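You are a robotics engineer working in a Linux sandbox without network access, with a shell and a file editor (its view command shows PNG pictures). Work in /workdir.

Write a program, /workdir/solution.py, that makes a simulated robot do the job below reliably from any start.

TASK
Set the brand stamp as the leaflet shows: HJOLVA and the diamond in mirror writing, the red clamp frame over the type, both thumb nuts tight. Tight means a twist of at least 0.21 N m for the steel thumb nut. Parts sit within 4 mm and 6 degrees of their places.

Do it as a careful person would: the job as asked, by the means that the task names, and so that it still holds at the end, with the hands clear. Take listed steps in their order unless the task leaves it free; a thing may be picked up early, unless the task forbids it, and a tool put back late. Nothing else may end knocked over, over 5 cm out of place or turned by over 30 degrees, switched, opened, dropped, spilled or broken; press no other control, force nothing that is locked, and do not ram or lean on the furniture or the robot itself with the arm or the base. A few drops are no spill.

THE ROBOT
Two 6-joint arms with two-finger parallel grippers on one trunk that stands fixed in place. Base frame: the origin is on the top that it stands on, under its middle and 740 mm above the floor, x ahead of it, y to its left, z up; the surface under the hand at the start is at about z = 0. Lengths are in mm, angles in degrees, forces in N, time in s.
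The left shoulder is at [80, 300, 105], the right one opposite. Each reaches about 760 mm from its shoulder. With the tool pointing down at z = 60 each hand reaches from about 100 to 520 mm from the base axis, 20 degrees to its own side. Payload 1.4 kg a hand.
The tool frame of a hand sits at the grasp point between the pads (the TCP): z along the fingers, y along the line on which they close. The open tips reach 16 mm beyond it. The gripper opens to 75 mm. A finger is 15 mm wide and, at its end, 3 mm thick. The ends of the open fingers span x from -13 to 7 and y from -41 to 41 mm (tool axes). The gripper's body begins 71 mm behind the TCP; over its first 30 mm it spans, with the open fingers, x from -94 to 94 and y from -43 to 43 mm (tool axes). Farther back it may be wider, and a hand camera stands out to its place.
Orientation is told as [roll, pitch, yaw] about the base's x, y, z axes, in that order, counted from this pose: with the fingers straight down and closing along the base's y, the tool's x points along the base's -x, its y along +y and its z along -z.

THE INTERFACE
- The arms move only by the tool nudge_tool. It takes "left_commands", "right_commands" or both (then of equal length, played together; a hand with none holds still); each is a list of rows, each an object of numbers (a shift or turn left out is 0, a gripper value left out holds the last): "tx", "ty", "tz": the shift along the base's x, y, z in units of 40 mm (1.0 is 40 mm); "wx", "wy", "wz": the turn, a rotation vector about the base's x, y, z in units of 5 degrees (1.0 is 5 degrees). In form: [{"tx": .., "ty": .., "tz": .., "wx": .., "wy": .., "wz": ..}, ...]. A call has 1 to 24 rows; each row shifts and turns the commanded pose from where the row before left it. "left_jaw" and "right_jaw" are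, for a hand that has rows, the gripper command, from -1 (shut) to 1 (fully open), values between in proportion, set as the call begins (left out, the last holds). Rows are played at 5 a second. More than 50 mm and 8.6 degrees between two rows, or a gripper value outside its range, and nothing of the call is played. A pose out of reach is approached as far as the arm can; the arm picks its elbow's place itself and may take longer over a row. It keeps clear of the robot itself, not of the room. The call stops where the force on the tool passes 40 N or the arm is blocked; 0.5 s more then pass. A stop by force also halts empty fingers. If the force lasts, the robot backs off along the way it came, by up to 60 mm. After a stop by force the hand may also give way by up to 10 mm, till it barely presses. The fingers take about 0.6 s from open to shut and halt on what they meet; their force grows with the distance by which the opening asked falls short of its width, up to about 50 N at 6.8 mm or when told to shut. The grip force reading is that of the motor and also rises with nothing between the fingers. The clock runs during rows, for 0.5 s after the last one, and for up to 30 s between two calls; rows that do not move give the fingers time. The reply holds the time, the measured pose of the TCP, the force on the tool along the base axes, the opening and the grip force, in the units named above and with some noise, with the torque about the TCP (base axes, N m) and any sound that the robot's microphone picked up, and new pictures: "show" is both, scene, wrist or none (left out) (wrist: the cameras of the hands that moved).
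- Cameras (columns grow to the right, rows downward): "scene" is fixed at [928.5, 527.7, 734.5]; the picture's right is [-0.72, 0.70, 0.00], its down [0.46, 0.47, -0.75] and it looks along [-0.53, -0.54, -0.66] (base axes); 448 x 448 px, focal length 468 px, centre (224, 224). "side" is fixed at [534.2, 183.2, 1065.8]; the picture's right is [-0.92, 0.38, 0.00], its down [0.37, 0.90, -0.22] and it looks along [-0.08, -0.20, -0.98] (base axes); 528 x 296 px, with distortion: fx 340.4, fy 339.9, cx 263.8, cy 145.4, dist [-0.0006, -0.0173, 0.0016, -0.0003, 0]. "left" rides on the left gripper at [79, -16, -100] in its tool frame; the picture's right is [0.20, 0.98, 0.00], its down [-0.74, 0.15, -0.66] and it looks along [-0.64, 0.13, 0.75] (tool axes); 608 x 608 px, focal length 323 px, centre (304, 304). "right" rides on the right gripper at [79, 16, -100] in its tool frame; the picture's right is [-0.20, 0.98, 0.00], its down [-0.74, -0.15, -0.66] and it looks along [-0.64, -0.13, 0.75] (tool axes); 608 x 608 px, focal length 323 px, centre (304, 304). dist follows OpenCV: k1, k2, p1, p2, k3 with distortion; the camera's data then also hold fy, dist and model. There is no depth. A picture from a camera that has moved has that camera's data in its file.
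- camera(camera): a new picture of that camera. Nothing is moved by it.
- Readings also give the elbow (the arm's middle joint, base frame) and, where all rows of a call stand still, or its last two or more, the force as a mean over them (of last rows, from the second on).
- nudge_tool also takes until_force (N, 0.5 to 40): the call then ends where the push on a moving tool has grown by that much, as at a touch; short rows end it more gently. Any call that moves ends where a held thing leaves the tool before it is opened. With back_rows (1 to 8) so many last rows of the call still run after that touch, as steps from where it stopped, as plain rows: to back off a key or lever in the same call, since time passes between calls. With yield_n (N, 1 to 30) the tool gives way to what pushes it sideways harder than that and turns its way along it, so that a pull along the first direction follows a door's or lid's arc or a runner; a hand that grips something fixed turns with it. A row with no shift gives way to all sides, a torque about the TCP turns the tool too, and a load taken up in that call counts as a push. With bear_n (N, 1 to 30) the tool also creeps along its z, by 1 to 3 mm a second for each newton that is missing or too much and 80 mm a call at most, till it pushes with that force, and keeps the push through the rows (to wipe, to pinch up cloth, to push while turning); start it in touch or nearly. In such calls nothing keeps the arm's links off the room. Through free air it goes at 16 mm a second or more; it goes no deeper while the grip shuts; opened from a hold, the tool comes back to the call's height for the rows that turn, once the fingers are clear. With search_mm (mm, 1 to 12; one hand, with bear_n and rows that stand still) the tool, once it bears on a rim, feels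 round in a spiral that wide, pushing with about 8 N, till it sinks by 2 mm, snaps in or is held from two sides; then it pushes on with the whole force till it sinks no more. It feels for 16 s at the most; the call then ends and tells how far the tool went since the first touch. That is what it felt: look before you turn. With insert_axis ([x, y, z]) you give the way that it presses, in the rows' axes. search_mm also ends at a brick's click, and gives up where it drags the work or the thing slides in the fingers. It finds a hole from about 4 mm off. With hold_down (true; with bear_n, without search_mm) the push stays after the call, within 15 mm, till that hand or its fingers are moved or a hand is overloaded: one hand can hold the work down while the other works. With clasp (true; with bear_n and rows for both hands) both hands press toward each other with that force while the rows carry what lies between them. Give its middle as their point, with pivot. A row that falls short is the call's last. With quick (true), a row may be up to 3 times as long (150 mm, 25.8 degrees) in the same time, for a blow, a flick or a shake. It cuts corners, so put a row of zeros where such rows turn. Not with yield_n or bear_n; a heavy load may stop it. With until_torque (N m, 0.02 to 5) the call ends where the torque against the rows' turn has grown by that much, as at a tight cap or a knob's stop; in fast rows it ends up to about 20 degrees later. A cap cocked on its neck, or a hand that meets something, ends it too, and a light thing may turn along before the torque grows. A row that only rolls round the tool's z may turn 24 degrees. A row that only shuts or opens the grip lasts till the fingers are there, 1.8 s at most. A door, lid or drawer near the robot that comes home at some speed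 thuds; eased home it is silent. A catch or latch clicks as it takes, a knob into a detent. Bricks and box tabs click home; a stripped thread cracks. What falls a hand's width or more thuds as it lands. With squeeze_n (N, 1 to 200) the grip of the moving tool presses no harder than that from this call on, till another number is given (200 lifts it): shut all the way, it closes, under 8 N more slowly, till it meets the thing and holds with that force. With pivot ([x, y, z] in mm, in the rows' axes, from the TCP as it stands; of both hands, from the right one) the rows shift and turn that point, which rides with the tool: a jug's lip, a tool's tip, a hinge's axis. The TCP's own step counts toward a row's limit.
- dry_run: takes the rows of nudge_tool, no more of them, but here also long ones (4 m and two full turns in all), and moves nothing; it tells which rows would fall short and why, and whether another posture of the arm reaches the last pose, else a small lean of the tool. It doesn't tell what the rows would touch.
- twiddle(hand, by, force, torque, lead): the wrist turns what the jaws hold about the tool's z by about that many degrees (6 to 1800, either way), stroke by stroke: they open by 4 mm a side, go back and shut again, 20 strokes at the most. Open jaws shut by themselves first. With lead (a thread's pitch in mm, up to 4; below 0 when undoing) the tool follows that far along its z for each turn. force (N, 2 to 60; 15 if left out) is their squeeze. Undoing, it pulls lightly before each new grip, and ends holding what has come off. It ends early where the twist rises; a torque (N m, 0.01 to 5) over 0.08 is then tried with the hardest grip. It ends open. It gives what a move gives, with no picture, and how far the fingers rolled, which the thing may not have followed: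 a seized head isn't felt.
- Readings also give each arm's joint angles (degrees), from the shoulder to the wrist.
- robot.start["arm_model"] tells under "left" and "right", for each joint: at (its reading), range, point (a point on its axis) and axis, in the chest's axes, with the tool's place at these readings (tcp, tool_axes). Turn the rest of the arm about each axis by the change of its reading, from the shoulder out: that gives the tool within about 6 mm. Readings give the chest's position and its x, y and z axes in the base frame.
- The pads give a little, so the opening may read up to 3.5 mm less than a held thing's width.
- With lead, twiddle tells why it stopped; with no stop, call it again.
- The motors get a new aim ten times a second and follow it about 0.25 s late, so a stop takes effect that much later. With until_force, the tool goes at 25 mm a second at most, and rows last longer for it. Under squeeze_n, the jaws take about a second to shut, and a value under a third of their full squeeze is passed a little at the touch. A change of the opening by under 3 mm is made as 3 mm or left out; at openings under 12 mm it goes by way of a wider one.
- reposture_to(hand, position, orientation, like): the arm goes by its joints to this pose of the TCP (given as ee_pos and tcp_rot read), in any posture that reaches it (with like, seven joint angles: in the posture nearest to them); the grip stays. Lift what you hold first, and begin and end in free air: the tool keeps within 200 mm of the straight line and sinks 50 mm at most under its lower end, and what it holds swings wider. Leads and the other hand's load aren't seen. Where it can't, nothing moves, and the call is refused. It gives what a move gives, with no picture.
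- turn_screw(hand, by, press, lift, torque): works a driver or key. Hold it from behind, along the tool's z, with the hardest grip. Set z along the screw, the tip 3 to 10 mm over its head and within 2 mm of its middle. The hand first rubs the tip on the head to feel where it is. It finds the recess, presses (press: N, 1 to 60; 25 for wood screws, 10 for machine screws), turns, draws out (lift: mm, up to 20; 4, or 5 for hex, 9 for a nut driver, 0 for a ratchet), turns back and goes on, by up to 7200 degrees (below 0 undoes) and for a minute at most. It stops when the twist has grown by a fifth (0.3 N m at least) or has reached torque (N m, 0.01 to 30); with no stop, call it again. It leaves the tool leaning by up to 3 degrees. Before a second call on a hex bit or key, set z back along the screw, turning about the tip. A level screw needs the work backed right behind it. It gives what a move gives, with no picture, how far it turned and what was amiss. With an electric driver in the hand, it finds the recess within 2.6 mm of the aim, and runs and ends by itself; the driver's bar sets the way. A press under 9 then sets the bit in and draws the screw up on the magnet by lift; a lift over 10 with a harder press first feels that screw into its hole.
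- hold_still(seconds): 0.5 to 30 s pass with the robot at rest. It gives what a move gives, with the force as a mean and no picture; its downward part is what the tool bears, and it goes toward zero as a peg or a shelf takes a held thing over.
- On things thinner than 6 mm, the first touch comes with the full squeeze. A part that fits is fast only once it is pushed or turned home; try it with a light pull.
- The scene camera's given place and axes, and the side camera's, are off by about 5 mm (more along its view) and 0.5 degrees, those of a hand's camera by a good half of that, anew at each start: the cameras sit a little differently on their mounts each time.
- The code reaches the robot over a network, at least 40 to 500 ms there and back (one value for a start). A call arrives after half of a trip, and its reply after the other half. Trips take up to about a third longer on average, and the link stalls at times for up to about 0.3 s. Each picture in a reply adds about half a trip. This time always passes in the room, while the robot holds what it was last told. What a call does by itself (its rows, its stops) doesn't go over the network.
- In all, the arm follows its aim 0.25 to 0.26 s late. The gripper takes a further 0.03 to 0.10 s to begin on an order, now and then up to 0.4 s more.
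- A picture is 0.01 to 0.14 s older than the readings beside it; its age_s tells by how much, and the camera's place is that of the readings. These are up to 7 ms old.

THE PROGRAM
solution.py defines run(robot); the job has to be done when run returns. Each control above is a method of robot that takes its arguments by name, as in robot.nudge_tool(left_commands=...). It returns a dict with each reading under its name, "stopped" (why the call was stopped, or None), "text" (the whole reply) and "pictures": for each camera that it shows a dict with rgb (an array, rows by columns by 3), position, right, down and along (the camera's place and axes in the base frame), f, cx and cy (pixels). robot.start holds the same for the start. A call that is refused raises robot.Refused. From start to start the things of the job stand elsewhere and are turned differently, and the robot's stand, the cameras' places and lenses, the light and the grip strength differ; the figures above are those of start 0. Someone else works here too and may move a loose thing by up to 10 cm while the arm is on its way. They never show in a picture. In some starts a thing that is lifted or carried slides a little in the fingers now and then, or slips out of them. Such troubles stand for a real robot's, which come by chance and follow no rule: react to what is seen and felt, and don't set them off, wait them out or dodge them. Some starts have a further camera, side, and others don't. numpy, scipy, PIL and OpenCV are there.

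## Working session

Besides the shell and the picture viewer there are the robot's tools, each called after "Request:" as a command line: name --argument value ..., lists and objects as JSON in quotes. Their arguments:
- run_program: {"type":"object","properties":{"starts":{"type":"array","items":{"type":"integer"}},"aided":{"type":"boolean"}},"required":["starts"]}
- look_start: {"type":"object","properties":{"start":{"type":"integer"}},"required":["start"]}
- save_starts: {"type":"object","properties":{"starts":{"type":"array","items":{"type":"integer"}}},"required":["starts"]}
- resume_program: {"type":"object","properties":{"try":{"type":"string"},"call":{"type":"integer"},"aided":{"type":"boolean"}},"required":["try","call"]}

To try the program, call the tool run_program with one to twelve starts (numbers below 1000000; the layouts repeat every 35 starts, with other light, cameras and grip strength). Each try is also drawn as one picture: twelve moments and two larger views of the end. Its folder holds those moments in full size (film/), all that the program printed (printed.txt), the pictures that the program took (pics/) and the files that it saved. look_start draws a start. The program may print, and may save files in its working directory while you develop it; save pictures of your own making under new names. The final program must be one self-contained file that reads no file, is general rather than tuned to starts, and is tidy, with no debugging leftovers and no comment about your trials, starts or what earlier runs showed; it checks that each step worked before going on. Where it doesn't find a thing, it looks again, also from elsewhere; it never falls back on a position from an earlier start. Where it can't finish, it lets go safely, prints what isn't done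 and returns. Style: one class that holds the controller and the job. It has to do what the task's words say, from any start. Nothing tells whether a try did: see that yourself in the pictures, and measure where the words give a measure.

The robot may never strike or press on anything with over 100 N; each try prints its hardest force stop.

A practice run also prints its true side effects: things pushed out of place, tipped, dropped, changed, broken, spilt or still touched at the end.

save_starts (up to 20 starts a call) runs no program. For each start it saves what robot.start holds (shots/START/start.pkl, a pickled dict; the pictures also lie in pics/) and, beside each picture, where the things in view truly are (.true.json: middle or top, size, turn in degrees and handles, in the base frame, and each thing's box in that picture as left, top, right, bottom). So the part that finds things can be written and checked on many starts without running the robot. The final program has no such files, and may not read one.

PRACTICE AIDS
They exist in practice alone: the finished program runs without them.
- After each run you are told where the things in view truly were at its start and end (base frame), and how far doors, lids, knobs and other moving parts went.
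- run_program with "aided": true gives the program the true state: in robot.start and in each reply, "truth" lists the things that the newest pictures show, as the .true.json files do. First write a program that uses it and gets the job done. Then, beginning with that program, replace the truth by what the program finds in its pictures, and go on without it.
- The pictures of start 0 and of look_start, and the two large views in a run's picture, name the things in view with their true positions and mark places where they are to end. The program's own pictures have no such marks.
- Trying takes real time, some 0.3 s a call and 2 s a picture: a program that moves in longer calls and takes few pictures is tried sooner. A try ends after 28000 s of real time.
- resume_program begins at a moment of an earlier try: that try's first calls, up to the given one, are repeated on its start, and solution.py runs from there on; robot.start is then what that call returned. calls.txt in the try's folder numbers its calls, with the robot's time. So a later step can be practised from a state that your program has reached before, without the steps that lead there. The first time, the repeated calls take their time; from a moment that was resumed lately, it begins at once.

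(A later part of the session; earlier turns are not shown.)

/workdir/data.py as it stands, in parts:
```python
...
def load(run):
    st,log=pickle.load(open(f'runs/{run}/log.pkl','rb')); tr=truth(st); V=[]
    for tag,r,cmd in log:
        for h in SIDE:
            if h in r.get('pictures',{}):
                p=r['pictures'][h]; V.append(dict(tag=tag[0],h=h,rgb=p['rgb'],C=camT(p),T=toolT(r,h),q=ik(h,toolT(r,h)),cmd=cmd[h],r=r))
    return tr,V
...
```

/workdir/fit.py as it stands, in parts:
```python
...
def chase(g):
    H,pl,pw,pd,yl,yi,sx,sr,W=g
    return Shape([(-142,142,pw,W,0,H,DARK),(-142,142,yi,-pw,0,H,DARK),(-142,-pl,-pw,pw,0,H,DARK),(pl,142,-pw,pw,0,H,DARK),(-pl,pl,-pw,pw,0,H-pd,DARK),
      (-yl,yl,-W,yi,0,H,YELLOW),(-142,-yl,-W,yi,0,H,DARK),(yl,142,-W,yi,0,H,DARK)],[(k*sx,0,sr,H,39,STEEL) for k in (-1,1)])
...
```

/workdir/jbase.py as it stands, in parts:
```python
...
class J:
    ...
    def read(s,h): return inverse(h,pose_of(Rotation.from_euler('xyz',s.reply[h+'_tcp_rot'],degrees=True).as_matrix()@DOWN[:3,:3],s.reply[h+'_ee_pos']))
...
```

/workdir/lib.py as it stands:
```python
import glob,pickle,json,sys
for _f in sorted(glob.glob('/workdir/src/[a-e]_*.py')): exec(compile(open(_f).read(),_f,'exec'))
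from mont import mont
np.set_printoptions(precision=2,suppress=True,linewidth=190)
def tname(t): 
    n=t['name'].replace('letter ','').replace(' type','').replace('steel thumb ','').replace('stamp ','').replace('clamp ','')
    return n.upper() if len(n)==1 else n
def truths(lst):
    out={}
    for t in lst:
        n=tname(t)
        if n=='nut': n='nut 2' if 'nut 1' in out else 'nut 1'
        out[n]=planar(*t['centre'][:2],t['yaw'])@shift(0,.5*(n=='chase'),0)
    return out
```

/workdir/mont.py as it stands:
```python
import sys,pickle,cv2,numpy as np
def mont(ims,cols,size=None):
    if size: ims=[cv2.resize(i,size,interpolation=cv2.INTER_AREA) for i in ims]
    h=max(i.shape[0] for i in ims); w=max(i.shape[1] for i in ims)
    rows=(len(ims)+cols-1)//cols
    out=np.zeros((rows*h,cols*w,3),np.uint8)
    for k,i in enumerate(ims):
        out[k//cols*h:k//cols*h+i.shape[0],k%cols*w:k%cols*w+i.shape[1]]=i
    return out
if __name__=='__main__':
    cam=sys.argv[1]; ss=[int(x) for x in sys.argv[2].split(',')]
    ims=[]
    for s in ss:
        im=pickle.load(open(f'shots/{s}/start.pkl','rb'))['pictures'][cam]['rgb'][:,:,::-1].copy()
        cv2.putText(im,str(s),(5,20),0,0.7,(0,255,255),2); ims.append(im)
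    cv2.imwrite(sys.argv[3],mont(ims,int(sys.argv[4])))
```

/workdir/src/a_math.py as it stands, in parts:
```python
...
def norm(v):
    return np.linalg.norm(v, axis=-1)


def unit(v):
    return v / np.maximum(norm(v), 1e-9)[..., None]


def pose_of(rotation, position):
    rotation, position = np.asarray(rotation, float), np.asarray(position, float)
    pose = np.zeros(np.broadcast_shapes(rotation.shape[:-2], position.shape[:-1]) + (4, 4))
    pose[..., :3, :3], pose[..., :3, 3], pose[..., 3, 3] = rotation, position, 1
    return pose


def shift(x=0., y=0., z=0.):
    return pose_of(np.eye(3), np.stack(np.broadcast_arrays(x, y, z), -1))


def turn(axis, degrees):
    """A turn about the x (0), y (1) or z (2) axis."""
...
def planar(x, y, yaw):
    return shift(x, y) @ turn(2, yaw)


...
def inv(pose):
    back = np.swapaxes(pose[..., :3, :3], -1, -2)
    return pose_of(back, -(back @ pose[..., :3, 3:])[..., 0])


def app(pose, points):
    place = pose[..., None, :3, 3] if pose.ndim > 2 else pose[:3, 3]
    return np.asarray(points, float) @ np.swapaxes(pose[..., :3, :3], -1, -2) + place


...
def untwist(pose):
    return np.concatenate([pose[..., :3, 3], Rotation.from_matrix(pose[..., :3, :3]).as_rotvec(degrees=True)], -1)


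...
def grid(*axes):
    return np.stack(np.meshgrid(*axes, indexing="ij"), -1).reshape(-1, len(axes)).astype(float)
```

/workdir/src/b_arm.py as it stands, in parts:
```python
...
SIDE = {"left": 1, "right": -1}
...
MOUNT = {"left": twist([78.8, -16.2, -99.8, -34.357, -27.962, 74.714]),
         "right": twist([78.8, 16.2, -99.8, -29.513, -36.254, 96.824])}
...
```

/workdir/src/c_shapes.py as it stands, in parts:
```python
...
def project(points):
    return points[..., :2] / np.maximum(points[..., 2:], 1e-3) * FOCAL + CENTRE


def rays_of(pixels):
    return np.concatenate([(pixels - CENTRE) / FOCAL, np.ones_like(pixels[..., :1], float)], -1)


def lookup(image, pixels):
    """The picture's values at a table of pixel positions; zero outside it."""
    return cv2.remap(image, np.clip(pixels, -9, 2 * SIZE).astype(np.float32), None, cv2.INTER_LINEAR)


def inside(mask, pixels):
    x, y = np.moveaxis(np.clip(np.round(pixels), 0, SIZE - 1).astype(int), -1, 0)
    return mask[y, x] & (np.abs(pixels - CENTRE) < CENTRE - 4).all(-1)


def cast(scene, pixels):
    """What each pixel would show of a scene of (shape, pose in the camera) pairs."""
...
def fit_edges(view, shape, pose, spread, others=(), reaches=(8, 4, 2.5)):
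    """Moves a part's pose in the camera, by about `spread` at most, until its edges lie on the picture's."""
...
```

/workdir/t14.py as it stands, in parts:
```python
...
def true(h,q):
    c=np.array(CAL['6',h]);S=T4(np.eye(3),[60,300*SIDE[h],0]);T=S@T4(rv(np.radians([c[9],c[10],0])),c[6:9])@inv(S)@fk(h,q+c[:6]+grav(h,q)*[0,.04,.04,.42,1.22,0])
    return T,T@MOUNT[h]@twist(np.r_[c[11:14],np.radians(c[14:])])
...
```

View /workdir/v/a.png

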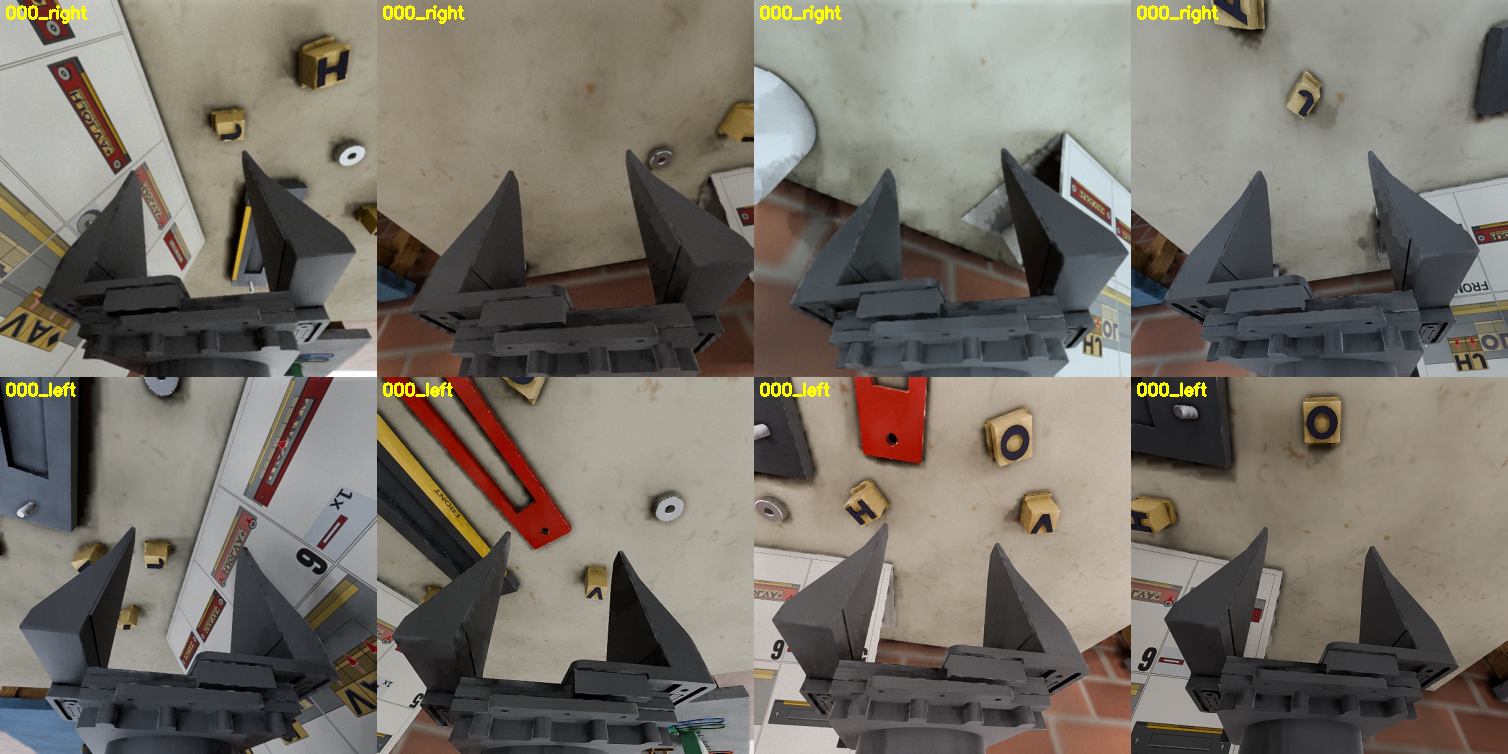

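```bash
cd /workdir && cat > src/d_find.py <<'E'
# ---------------------------------------------------------------- finding things in a wrist picture
FINGER_OUTLINE = np.array([(7, 0, 16), (-6, 0, 16), (7, 3, 16), (-6, 3, 16), (7, 9, -12), (-30, 9, -12), (8, 25, -58),
                           (8, 1, -58), (-56, 1, -36), (-94, 1, -56), (-94, 25, -58), (8, 16, -36)], float)
PIXELS = grid(*[np.arange(SIZE)] * 2).reshape(SIZE, SIZE, 2)[..., ::-1]
RAYS = rays_of(PIXELS).astype(np.float32)


def disc(radius):
    return cv2.getStructuringElement(cv2.MORPH_ELLIPSE, (2 * radius + 1,) * 2)


def beside_hand(mount, opening):
    """The pixels that the hand does not cover."""
    finger = FINGER_OUTLINE + [0, opening / 2, 0]
    body = grid((-94, 8), (-max(43, opening / 2 + 25), max(43, opening / 2 + 25)), (-62, -95))
    cover = np.zeros((SIZE, SIZE), np.uint8)
    for points in (finger, finger * [1, -1, 1], body):
        cv2.fillConvexPoly(cover, cv2.convexHull(project(app(inv(mount), points)).round().astype(np.int32)), 1)
    return np.maximum.accumulate(cover * (PIXELS[..., 1] > 430), 0) + cv2.dilate(cover, disc(7)) == 0


def beside_balls(camera, balls):
    cover = np.zeros((SIZE, SIZE), np.uint8)
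    for (x, y, z), radius in zip(app(inv(camera), balls[:, :3]), balls[:, 3] + 8):
        if z > 1.5 * radius:
            size = FOCAL * radius / z * (1 + (x * x + y * y) / (2 * z * z))
            cv2.circle(cover, tuple(project(np.array([x, y, z])).astype(int).tolist()), int(min(size, SIZE)), 1, -1)
    return cover == 0


def beside_leaflet(camera, leaflet):
    eye = inv(leaflet) @ camera
    rays = RAYS @ eye[:3, :3].T.astype(np.float32)
    normal = np.array([0, -np.cos(np.radians(LEAFLET_LEAN)), np.sin(np.radians(LEAFLET_LEAN))])
    t = normal @ ([0, -LEAFLET_FRONT, 0] - eye[:3, 3]) / (rays @ normal + 1e-9)
    x, z = (eye[k, 3] + t * rays[..., k] for k in (0, 2))
    return ~((t > 0) & (np.abs(x) < LEAFLET_HALF + 5) & (z > 4) & (z < LEAFLET_TOP + 15))


def on_plane(camera, pixels, z):
    rays = rays_of(pixels) @ camera[:3, :3].T
    return camera[:3, 3] + rays * (z - camera[2, 3]) / np.minimum(rays[..., 2:], -1e-3)


def balanced(rgb, camera, free):
    """The picture with the table's colour turned into the standard grey."""
    spots = on_plane(camera, PIXELS[4::8, 4::8], 0)
    table = free[4::8, 4::8] & (np.abs(spots[..., 0] - 280) < 400) & (np.abs(spots[..., 1]) < 520)
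    samples = rgb[4::8, 4::8][table if table.sum() > 150 else free[4::8, 4::8]].astype(float)
    samples = samples[samples.min(1) >= .75 * np.percentile(samples.min(1), 80)]
    return cv2.GaussianBlur(rgb.astype(np.float32), (0, 0), .6) * (COLOUR[TABLE] / (np.median(samples, 0) + 1)).astype(np.float32)


def tints(image):
    """How warm and how red each pixel is, whatever its brightness, and its brightness."""
    r, g, b = np.moveaxis(image, -1, 0)
    return (r - b) / (r + b + 20), (r - g) / (r + g + 20), (r + g + b) / 3


def ramp(x, low, high):
    return np.clip((x - low) / (high - low), 0, 1)


def evidence(image):
    """From 0 to 1, how much each pixel looks like brass or yellow, like the frame and like the chase."""
    warm, red, light = tints(image)
    red = ramp(red, .25, .4)
    return ramp(warm, .14, .26) * (1 - red), red, np.maximum(ramp(-light, -95, -65), ramp(-warm, .06, .12)) * ramp(-warm, -.1, -.02)


def from_above(view, camera, layers, z, scale, reach):
    """Layers of the picture redrawn on a level plane round the camera, where they are valid, and the corner's place."""
    corner = camera[:2, 3] - reach
    steps = np.arange(0, 2 * reach, scale)
    seen = app(inv(camera), np.stack(np.broadcast_arrays(corner[0] + steps, corner[1] + steps[:, None], z), -1))
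    pixels = project(seen)
    valid = inside(view.free, pixels) & (seen[..., 2] > 25)
    return [lookup(layer, pixels) * valid for layer in layers], valid.astype(np.float32), corner


def peaks(score, least, radius, count):
    y, x = np.nonzero((score >= cv2.dilate(score, disc(radius))) & (score > least))
    return [(x[i], y[i]) for i in np.argsort(-score[y, x])[:count]]


GLYPH_SCALE, GLYPH_HALF, GLYPH_YAWS = 1.25, 15, np.arange(0, 360, 7.5)


def glyph_templates():
    steps = np.arange(-GLYPH_HALF, GLYPH_HALF + 1) * GLYPH_SCALE
    points = (grid(steps, steps)[:, ::-1] @ turn(2, GLYPH_YAWS)[:, :2, :2]).astype(np.float32)
    masks = np.vstack([(np.abs(points) < [w / 2 - .3, 12.7]).all(-1) for w in WIDTH.values()]).astype(np.float32)
    inks = np.vstack([lookup(cv2.GaussianBlur(SHAPE[name].ink.astype(np.float32), (0, 0), 20), points * 20 + 320) for name in WIDTH])
    return unit((np.average(inks, 1, masks)[:, None] - inks) * masks).astype(np.float32), masks


GLYPH_TEMPLATES, GLYPH_MASKS = glyph_templates()


def find_types(view, camera, z=0):
    """Upright types, told apart by their glyphs: (name, pose) pairs, the best first."""
    image = view.image
    (brass, gold), valid, corner = from_above(view, camera, [evidence(image)[0], image[..., 0] + .5 * image[..., 1] - .8 * image[..., 2]],
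                                              z + FACE + .8, GLYPH_SCALE, min(2 * (camera[2, 3] - z - FACE), 400))
    ink = cv2.morphologyEx(brass, cv2.MORPH_CLOSE, disc(6)) - brass
    size, found = 2 * GLYPH_HALF + 1, []
    gold, valid = (np.pad(layer, GLYPH_HALF + 7) for layer in (gold, valid))
    for x, y in peaks(cv2.GaussianBlur(ink, (0, 0), 5), .06, 9, 14):
        patches, shown = (np.lib.stride_tricks.sliding_window_view(layer[y:y + size + 14, x:x + size + 14], (size, size))
                          .reshape(-1, size * size) for layer in (gold, valid))
        count = GLYPH_MASKS.sum(1)
        spread = patches ** 2 @ GLYPH_MASKS.T - (patches @ GLYPH_MASKS.T) ** 2 / count
        match = patches @ GLYPH_TEMPLATES.T / np.sqrt(np.maximum(spread, 150 * count)) * (shown @ GLYPH_MASKS.T > .97 * count)
        match = match.reshape(15, 15, len(WIDTH), -1)
        dy, dx, kind, yaw = np.unravel_index(match.argmax(), match.shape)
        best, second = np.sort(match.max((0, 1, 3)))[:-3:-1]
        if best > .7 and best - second > .06:
            spot = corner + np.array([x + dx - 7, y + dy - 7]) * GLYPH_SCALE
            found.append((best, list(WIDTH)[kind], shift(z=z) @ planar(*spot, GLYPH_YAWS[yaw])))
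    return [entry[1:] for entry in sorted(found, key=lambda entry: -entry[0])]


def bar_template(name, yaw, scale):
    """Where the chase or the frame should and should not show its colours, seen from above."""
    steps = np.arange(-155, 156, scale)
    x, y = np.moveaxis(np.stack(np.meshgrid(steps, steps), -1) @ turn(2, yaw)[:2, :2], -1, 0)
    length, width = SHAPE[name].half[:2]
    body = (np.abs(x) < length) & (np.abs(y) < width)
    ends = ~body & (np.abs(x) < length + 12) & (np.abs(y) < width)
    sides = ~body & (np.abs(x) < length) & (np.abs(y) < width + 8)
    if name == "frame":
        window = (np.abs(x) < 84) & (np.abs(y) < 8)
        return [np.float32(1. * body - 2 * window - 2 * ends - sides)], np.float32(body)
    strip = (np.abs(x) < 110) & (np.abs(y + 35) < 5)
    return [np.float32(1. * (body & ~strip) - ends - .5 * sides), np.float32(4 * strip)], np.float32(body)


def find_bar(view, camera, name):
    """The pose of the chase or the frame, and the share of it that is in view."""
    brass, red, dark = evidence(view.image)
    scale, z = 2.5, 2 * SHAPE[name].half[2] if name == "frame" else RIM
    layers, valid, corner = from_above(view, camera, [red] if name == "frame" else [dark, brass], z, scale, min(2.2 * camera[2, 3], 560))
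    count, labels, stats, _ = cv2.connectedComponentsWithStats(cv2.dilate(np.uint8(layers[-1] > .5), disc(1)))
    best = 0, None, 0
    for k in 1 + np.argsort(-stats[1:, 2:4].max(1))[:3]:
        spots = np.argwhere(labels == k)[:, ::-1]
        middle, sizes, angle = cv2.minAreaRect(spots.astype(np.float32))
        if max(sizes) * scale < 60:
            continue
        angle += 90 * (sizes[1] > sizes[0])
        around = [cv2.getRectSubPix(np.pad(layer, 130), (241, 241), np.round(middle) + 130) for layer in
                  [valid] + [(2 * layer - 1) * valid for layer in layers]]
        for yaw in angle + np.add.outer([0] if name == "frame" else [0, 180], np.arange(-4, 5, 2)).ravel():
            templates, body = bar_template(name, yaw, scale)
            score = sum(cv2.matchTemplate(a, t, cv2.TM_CCORR) for a, t in zip(around[1:], templates)) / sum(np.abs(t).sum() for t in templates)
            _, top, _, (x, y) = cv2.minMaxLoc(score)
            share = (around[0][y:y + len(body), x:x + len(body)] * body).sum() / body.sum()
            if top > max(best[0], .12, .5 * share):
                best = top, planar(*corner + (np.round(middle) + [x, y] - 120 + len(body) // 2) * scale, yaw), share
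    return best[1:]


def find_nuts(view, camera, z=0):
    """Poses of what looks like a grey disc with a dark hole, the best first."""
    warm, _, light = tints(view.image)
    (cold, light), valid, corner = from_above(view, camera, [np.clip(-warm, -.1, .12), np.log(light + 20)], z + 12, 1.25,
                                              min(1.8 * camera[2, 3], 400))
    radius = np.hypot(*np.mgrid[-18:19, -18:19]) * 1.25

    def mean(layer, inner, outer):
        ring = np.float32((radius >= inner) & (radius < outer))
        return cv2.filter2D(layer, -1, ring / ring.sum())

    score = np.minimum((mean(cold, 6, 12) - mean(cold, 16, 22)) / .04, (mean(light, 6, 10) - mean(light, 0, 3.5)) / .15)
    score *= mean(valid, 0, 17) > .99
    return [shift(*corner + np.array(spot) * 1.25, z) for spot in peaks(score, .8, 10, 4)]


def agreement(view, shape, pose, others=()):
    """How much of a part is in view, and how much of that shows in the part's colours."""
    corners = project(app(pose, shape.middle + shape.half * grid(*[(-1, 1)] * 3)))
    low, high = np.clip(corners.min(0), -SIZE, 2 * SIZE), np.clip(corners.max(0), -SIZE, 2 * SIZE)
    pixels = grid(*np.linspace(low, high, 45).T)
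    depth, material, _ = cast([(shape, pose)], pixels)
    part = depth < 1e5
    shown = part & inside(view.free, pixels) & (cast(others, pixels)[0] > depth - 1)
    colours = lookup(view.image, pixels[None])[0]
    brass, red, dark = evidence(colours)
    warm, _, light = tints(colours)
    looks = np.choose(material, [0, dark, brass, brass, red, ramp(-warm, 0, .04), ramp(-light, -130, -90)])
    return shown.sum() / max(part.sum(), 1), looks[shown].sum() / max(shown.sum(), 1)


# ---------------------------------------------------------------- finding the leaflet
# The darker panels of its print: from and to along its foot, from and to up its slope, and how dark.
PANELS = [(-195, -3, 274, 292, .35), (-193, -103, 181, 203, .7), (-100, 200, 151, 205, .38), (-196, -106, 48, 76, .55),
          (-96, -5, 49, 72, .35), (6, 96, 63, 86, .75), (106, 196, 57, 80, .75)]


def leaflet_print(step, blur):
    """Points on the leaflet and their brightness."""
    sheet = np.ones((310, 440), np.float32)
    for x0, x1, s0, s1, dark in PANELS:
        sheet[s0:s1, x0 + 220:x1 + 220] -= dark
    spots = grid(np.arange(-203, 204, step), np.arange(12, 292, step * .7))
    x, s = spots.T
    lean = np.radians(LEAFLET_LEAN)
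    return (np.c_[x, s * np.sin(lean) - LEAFLET_FRONT, s * np.cos(lean)],
            lookup(cv2.GaussianBlur(sheet, (0, 0), blur), spots[None] + [220, 0])[0])


def leaflet_match(pictures, places, step, blur):
    """For each place (x, y, yaw), how well the print fits pictures given as (rgb, free, camera, focal length)."""
    points, shade = leaflet_print(step, blur)
    total = np.zeros(len(places))
    for rgb, free, camera, focal in pictures:
        light = np.log(rgb.min(-1) + np.float32(25))
        sigma = min(blur * focal / 600, 6)
        light = np.where(free, cv2.GaussianBlur(light * free, (0, 0), sigma) / (cv2.GaussianBlur(np.float32(free), (0, 0), sigma) + 1e-6), 0)
        for i in range(0, len(places), 2000):
            poses = inv(camera) @ planar(*places[i:i + 2000].T)
            seen = app(poses, points).astype(np.float32)
            pixels = seen[..., :2] / np.maximum(seen[..., 2:], 1) * focal + (len(light) - 1) / 2
            values = cv2.remap(light, np.clip(pixels, -9, 2 * SIZE), None, cv2.INTER_NEAREST)
            eye = inv(poses)[:, :3, 3] - [0, -LEAFLET_FRONT, 0]
            shown = (values > 0) & (unit(eye) @ [0, -.87, .5] > .1)[:, None]
            count = shown.sum(1) + 1e-6
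            a, b = ((v - (v * shown).sum(1, keepdims=True) / count[:, None]) * shown for v in (values, shade))
            match = (a * b).sum(1) / np.sqrt(((a * a).sum(1) + .01 * count) * ((b * b).sum(1) + .002 * count + .05))
            total[i:i + 2000] += count / len(points) * (match * np.abs(match) - .08)
    return total


def find_leaflet(pictures, near=None):
    """The leaflet's place (x, y, yaw) and the weight of the evidence for it."""
    if near is None:
        places = grid(np.arange(250, 781, 22), np.arange(-480, 481, 22), np.arange(-180, 180, 7.5))
        facing = -planar(*places.T)[:, :2, 1]
        places = places[(facing * unit([330, 0] - places[:, :2])).sum(1) > .4]
        starts = places[np.argsort(-leaflet_match(pictures, places, 30, 14))[:30]]
    else:
        starts = np.array([near], float)
    for scale, keep, step, blur in ((1, 6, 20, 9), (.5, 3, 12, 6), (.25, 1, 10, 4), (.12, 1, 10, 4)):
        places = (starts[:, None] + grid(*[np.arange(-2, 3)] * 3) * [8, 8, 2.5] * scale).reshape(-1, 3)
        score = leaflet_match(pictures, places, step, blur)
        starts = places[np.argsort(-score)[:keep]]
    return starts[0], score.max()


E
cat > t20.py <<'E'
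exec(open('/workdir/lib.py').read())
import time
def cam(p): return pose_of(np.c_[p['right'],p['down'],p['along']],p['position'])
for s in range(35):
    d=pickle.load(open(f'shots/{s}/start.pkl','rb'));P=d['pictures']
    th=sum((json.load(open(f'shots/{s}/pics/000_{c}.true.json'))['things'] for c in ('scene','side','left','right')),[])
    L=[t for t in th if t['name']=='leaflet']
    pics=[(P[h]['rgb'],beside_hand(MOUNT[h],75),cam(P[h]),FOCAL) for h in SIDE]+[(P['scene']['rgb'],np.ones((448,448),bool),cam(P['scene']),P['scene']['f'])]
    t=time.time();pl,sc=find_leaflet(pics);tr=np.r_[L[0]['centre'][:2],L[0]['yaw']]
    e=pl-tr;e[2]=(e[2]+180)%360-180
    print(s,e.round(),'%.2f'%sc,np.array([leaflet_match([p],pl[None],10,4)[0] for p in pics]),'%.0fs'%(time.time()-t),flush=True)
E
python3 t20.py
```

```text
0 [-2.  2.  0.] 0.18 [-0.    0.18  0.  ] 1s
1 [-246.  473.  106.] 0.07 [-0.02 -0.    0.09] 1s
2 [ 5. -2.  0.] 0.46 [0.03 0.   0.42] 1s
3 [ 0. -2.  2.] 0.20 [-0.    0.18  0.02] 1s
4 [ 2.  1. -1.] 0.37 [ 0.09 -0.    0.28] 1sTraceback (most recent call last):
  File "/workdir/t20.py", line 9, in <module>
    t=time.time();pl,sc=find_leaflet(pics);tr=np.r_[L[0]['centre'][:2],L[0]['yaw']]
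                                                    ~^^^
IndexError: list index out of range
```

```bash
cd /workdir && sed -i 's/^    L=\[t for t in th if t\[.name.\]==.leaflet.\]/    L=[t for t in th if t["name"]=="leaflet"] or [dict(centre=[0,0],yaw=0)]/' t20.py && python3 t20.py | tail -30
```

```text
5 [634. 174. -94.] 0.48 [-0.   -0.    0.48] 1s
6 [20. 15. -1.] 0.38 [ 0.   -0.    0.38] 1s
7 [569. 188. -86.] 0.49 [-0.   -0.    0.49] 1s
8 [-226.  340.  101.] 0.03 [ 0.03 -0.   -0.  ] 1s
9 [ 8.  7. -0.] 0.41 [ 0.03 -0.    0.39] 1s
10 [213.   6.   2.] 0.14 [ 0.06 -0.    0.08] 1s
11 [ -76. -491.  -90.] 0.05 [-0.   -0.01  0.06] 1s
12 [ 12. -12.   0.] 0.44 [-0.01 -0.01  0.45] 1s
13 [13.  3. -1.] 0.53 [ 0.04 -0.    0.49] 1s
14 [-5. -4. -1.] 0.44 [ 0.   -0.01  0.44] 1s
15 [-101. -379.  -15.] 0.04 [-0.    0.07 -0.03] 1s
16 [ -2. -11.   0.] 0.48 [0.02 0.03 0.44] 1s
17 [-9. -4. -0.] 0.33 [-0.    0.02  0.31] 1s
18 [ 6. -1.  1.] 0.16 [-0.    0.16  0.01] 1s
19 [132. 109.   0.] 0.07 [-0.   -0.    0.07] 1s
20 [18. 12. -0.] 0.19 [-0.01  0.02  0.18] 1s
21 [-3. -4. -1.] 0.50 [0.03 0.   0.47] 1s
22 [30.  5. -1.] 0.45 [ 0.03 -0.    0.42] 1s
23 [-6. -5. -0.] 0.27 [-0.    0.18  0.09] 1s
24 [ 2.  8. -1.] 0.50 [-0.    0.01  0.49] 1s
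25 [ 4. -5. -0.] 0.11 [-0.    0.02  0.1 ] 1s
26 [26. -8. -0.] 0.36 [-0.   -0.    0.36] 1s
27 [ -4. 193.  -2.] 0.04 [ 0.07 -0.   -0.02] 1s
28 [  63. -508.  -24.] 0.03 [-0.    0.01  0.02] 1s
29 [-72. 404. 127.] 0.04 [ 0.   -0.    0.04] 1s
30 [-2. 10. -1.] 0.33 [ 0.   -0.01  0.33] 1s
31 [11. 15.  1.] 0.17 [0.04 0.02 0.11] 1s
32 [ 8. -5. -3.] 0.29 [-0.    0.17  0.12] 1s
33 [ 0. -3. -1.] 0.46 [0.01 0.   0.45] 1s
34 [ 5. -7. -0.] 0.48 [-0.    0.09  0.4 ] 1s
```

```bash
cd /workdir && cat > t21.py <<'E'
exec(open('/workdir/lib.py').read())
import time
A=pickle.load(open('all.pkl','rb'));Cm=pickle.load(open('cams.pkl','rb'))
def cam(p): return pose_of(np.c_[p['right'],p['down'],p['along']],p['position'])
def cases():
    if sys.argv[1]=='start':
        for s in range(35):
            d=pickle.load(open(f'shots/{s}/start.pkl','rb'));P=d['pictures']
            tr={}
            th=sum((json.load(open(f'shots/{s}/pics/000_{c}.true.json'))['things'] for c in ('side','scene')),[])
            seen=[];[seen.append(t) for t in th if t['centre'] not in [u['centre'] for u in seen]]
            for h in SIDE: yield (s,h),h,P[h]['rgb'],cam(P[h]),75,truths(seen)
    else:
        for run in A:
            tr,V=A[run]
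            for i,(v,c) in enumerate(zip(V,Cm[run])):
                if i%2==0: yield (run[9:],i),v['h'],v['rgb'],c['C2'],v['r'][v['h']+'_width'],truths(tr.values())
st={};tt=0
for key,h,rgb,C,w,T in cases():
    t0=time.time()
    free=beside_hand(MOUNT[h],w)
    if 'leaflet' in T: free&=beside_leaflet(C,T['leaflet'])
    v=View(h,None,balanced(rgb,C,free),free)
    found=find_types(v,C)+[(n,find_bar(v,C,n)[0]) for n in ('chase','frame')]+[('nut 1',p) for p in find_nuts(v,C)]
    got=set();out=[]
    for n,p in found:
        if p is None: continue
        f=fit_edges(v,SHAPE[n],inv(C)@p,[15,15,15,4,4,6],reaches=(8,5,3,2.5))
        if n=='nut 1': n=min([k for k in T if k[:3]=='nut'],key=lambda k:norm((T[k]-p)[:2,3]))
        e=untwist(inv(T[n])@(C@f.pose if f else p));e0=untwist(inv(T[n])@p)
        if n in EITHER_WAY_ROUND: e[5]=(e[5]+90)%180-90
        if n in NUTS: e[5]=0
        ok=norm(e[:2])<35 and abs(e[5])<12;ag=agreement(v,SHAPE[n],f.pose) if f else (0,0)
        k='type' if n in WIDTH else n[:3];st.setdefault((k,ok),[]).append((f.quality if f else 0,f.count if f else 0,*ag,norm(e[:2]),abs(e[2]),abs(e[5]),norm(e0[:2])))
        if ok: got.add(n)
        if not ok or not f or f.quality<.6: out.append('%s %s q%.2f n%d ag%.2f/%.2f'%(n,'ok' if ok else 'BAD',f.quality if f else 0,f.count if f else 0,*ag))
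    tt+=time.time()-t0
    for n in T:
        if n in SHAPE and n not in got:
            M=inv(C)@T[n];a=agreement(v,SHAPE[n],M) if M[2,3]>30 else (0,0)
            if a[0]>(.99 if n not in('chase','frame') else .5): out.append('MISS %s d%d ag%.2f/%.2f'%(n,norm(M[:3,3]),*a))
    if out: print(key,'; '.join(out))
for k in sorted(st): a=np.array(st[k]);print(k,len(a),'p5',np.percentile(a,5,0),'p50',np.median(a,0),'p95',np.percentile(a,95,0))
print(tt)
E
python3 t21.py cal
```

```text
Traceback (most recent call last):
  File "/workdir/t21.py", line 19, in <module>
    for key,h,rgb,C,w,T in cases():
                           ~~~~~^^
  File "/workdir/t21.py", line 17, in cases
    if i%2==0: yield (run[9:],i),v['h'],v['rgb'],c['C2'],v['r'][v['h']+'_width'],truths(tr.values())
                                        ~^^^^^^^
KeyError: 'rgb'
```

```bash
cd /workdir && python3 - <<'E'
import pickle
a=pickle.load(open('/workdir/all.pkl','rb'))
v=a['006_start6'][1][0];print({k:getattr(x,'shape',type(x)) for k,x in v.items()})
E
ls runs/006_start6 | head
```

```text
{'tag': <class 'str'>, 'h': <class 'str'>, 'C': (4, 4), 'T': (4, 4), 'q': (6,), 'cmd': (6,), 'C1': (4, 4), 'x': (12,), 'free': (608, 608), 'img': (608, 608, 3)}
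calls.txt
film
film.png
log.pkl
pics
printed.txt
solution.py
```

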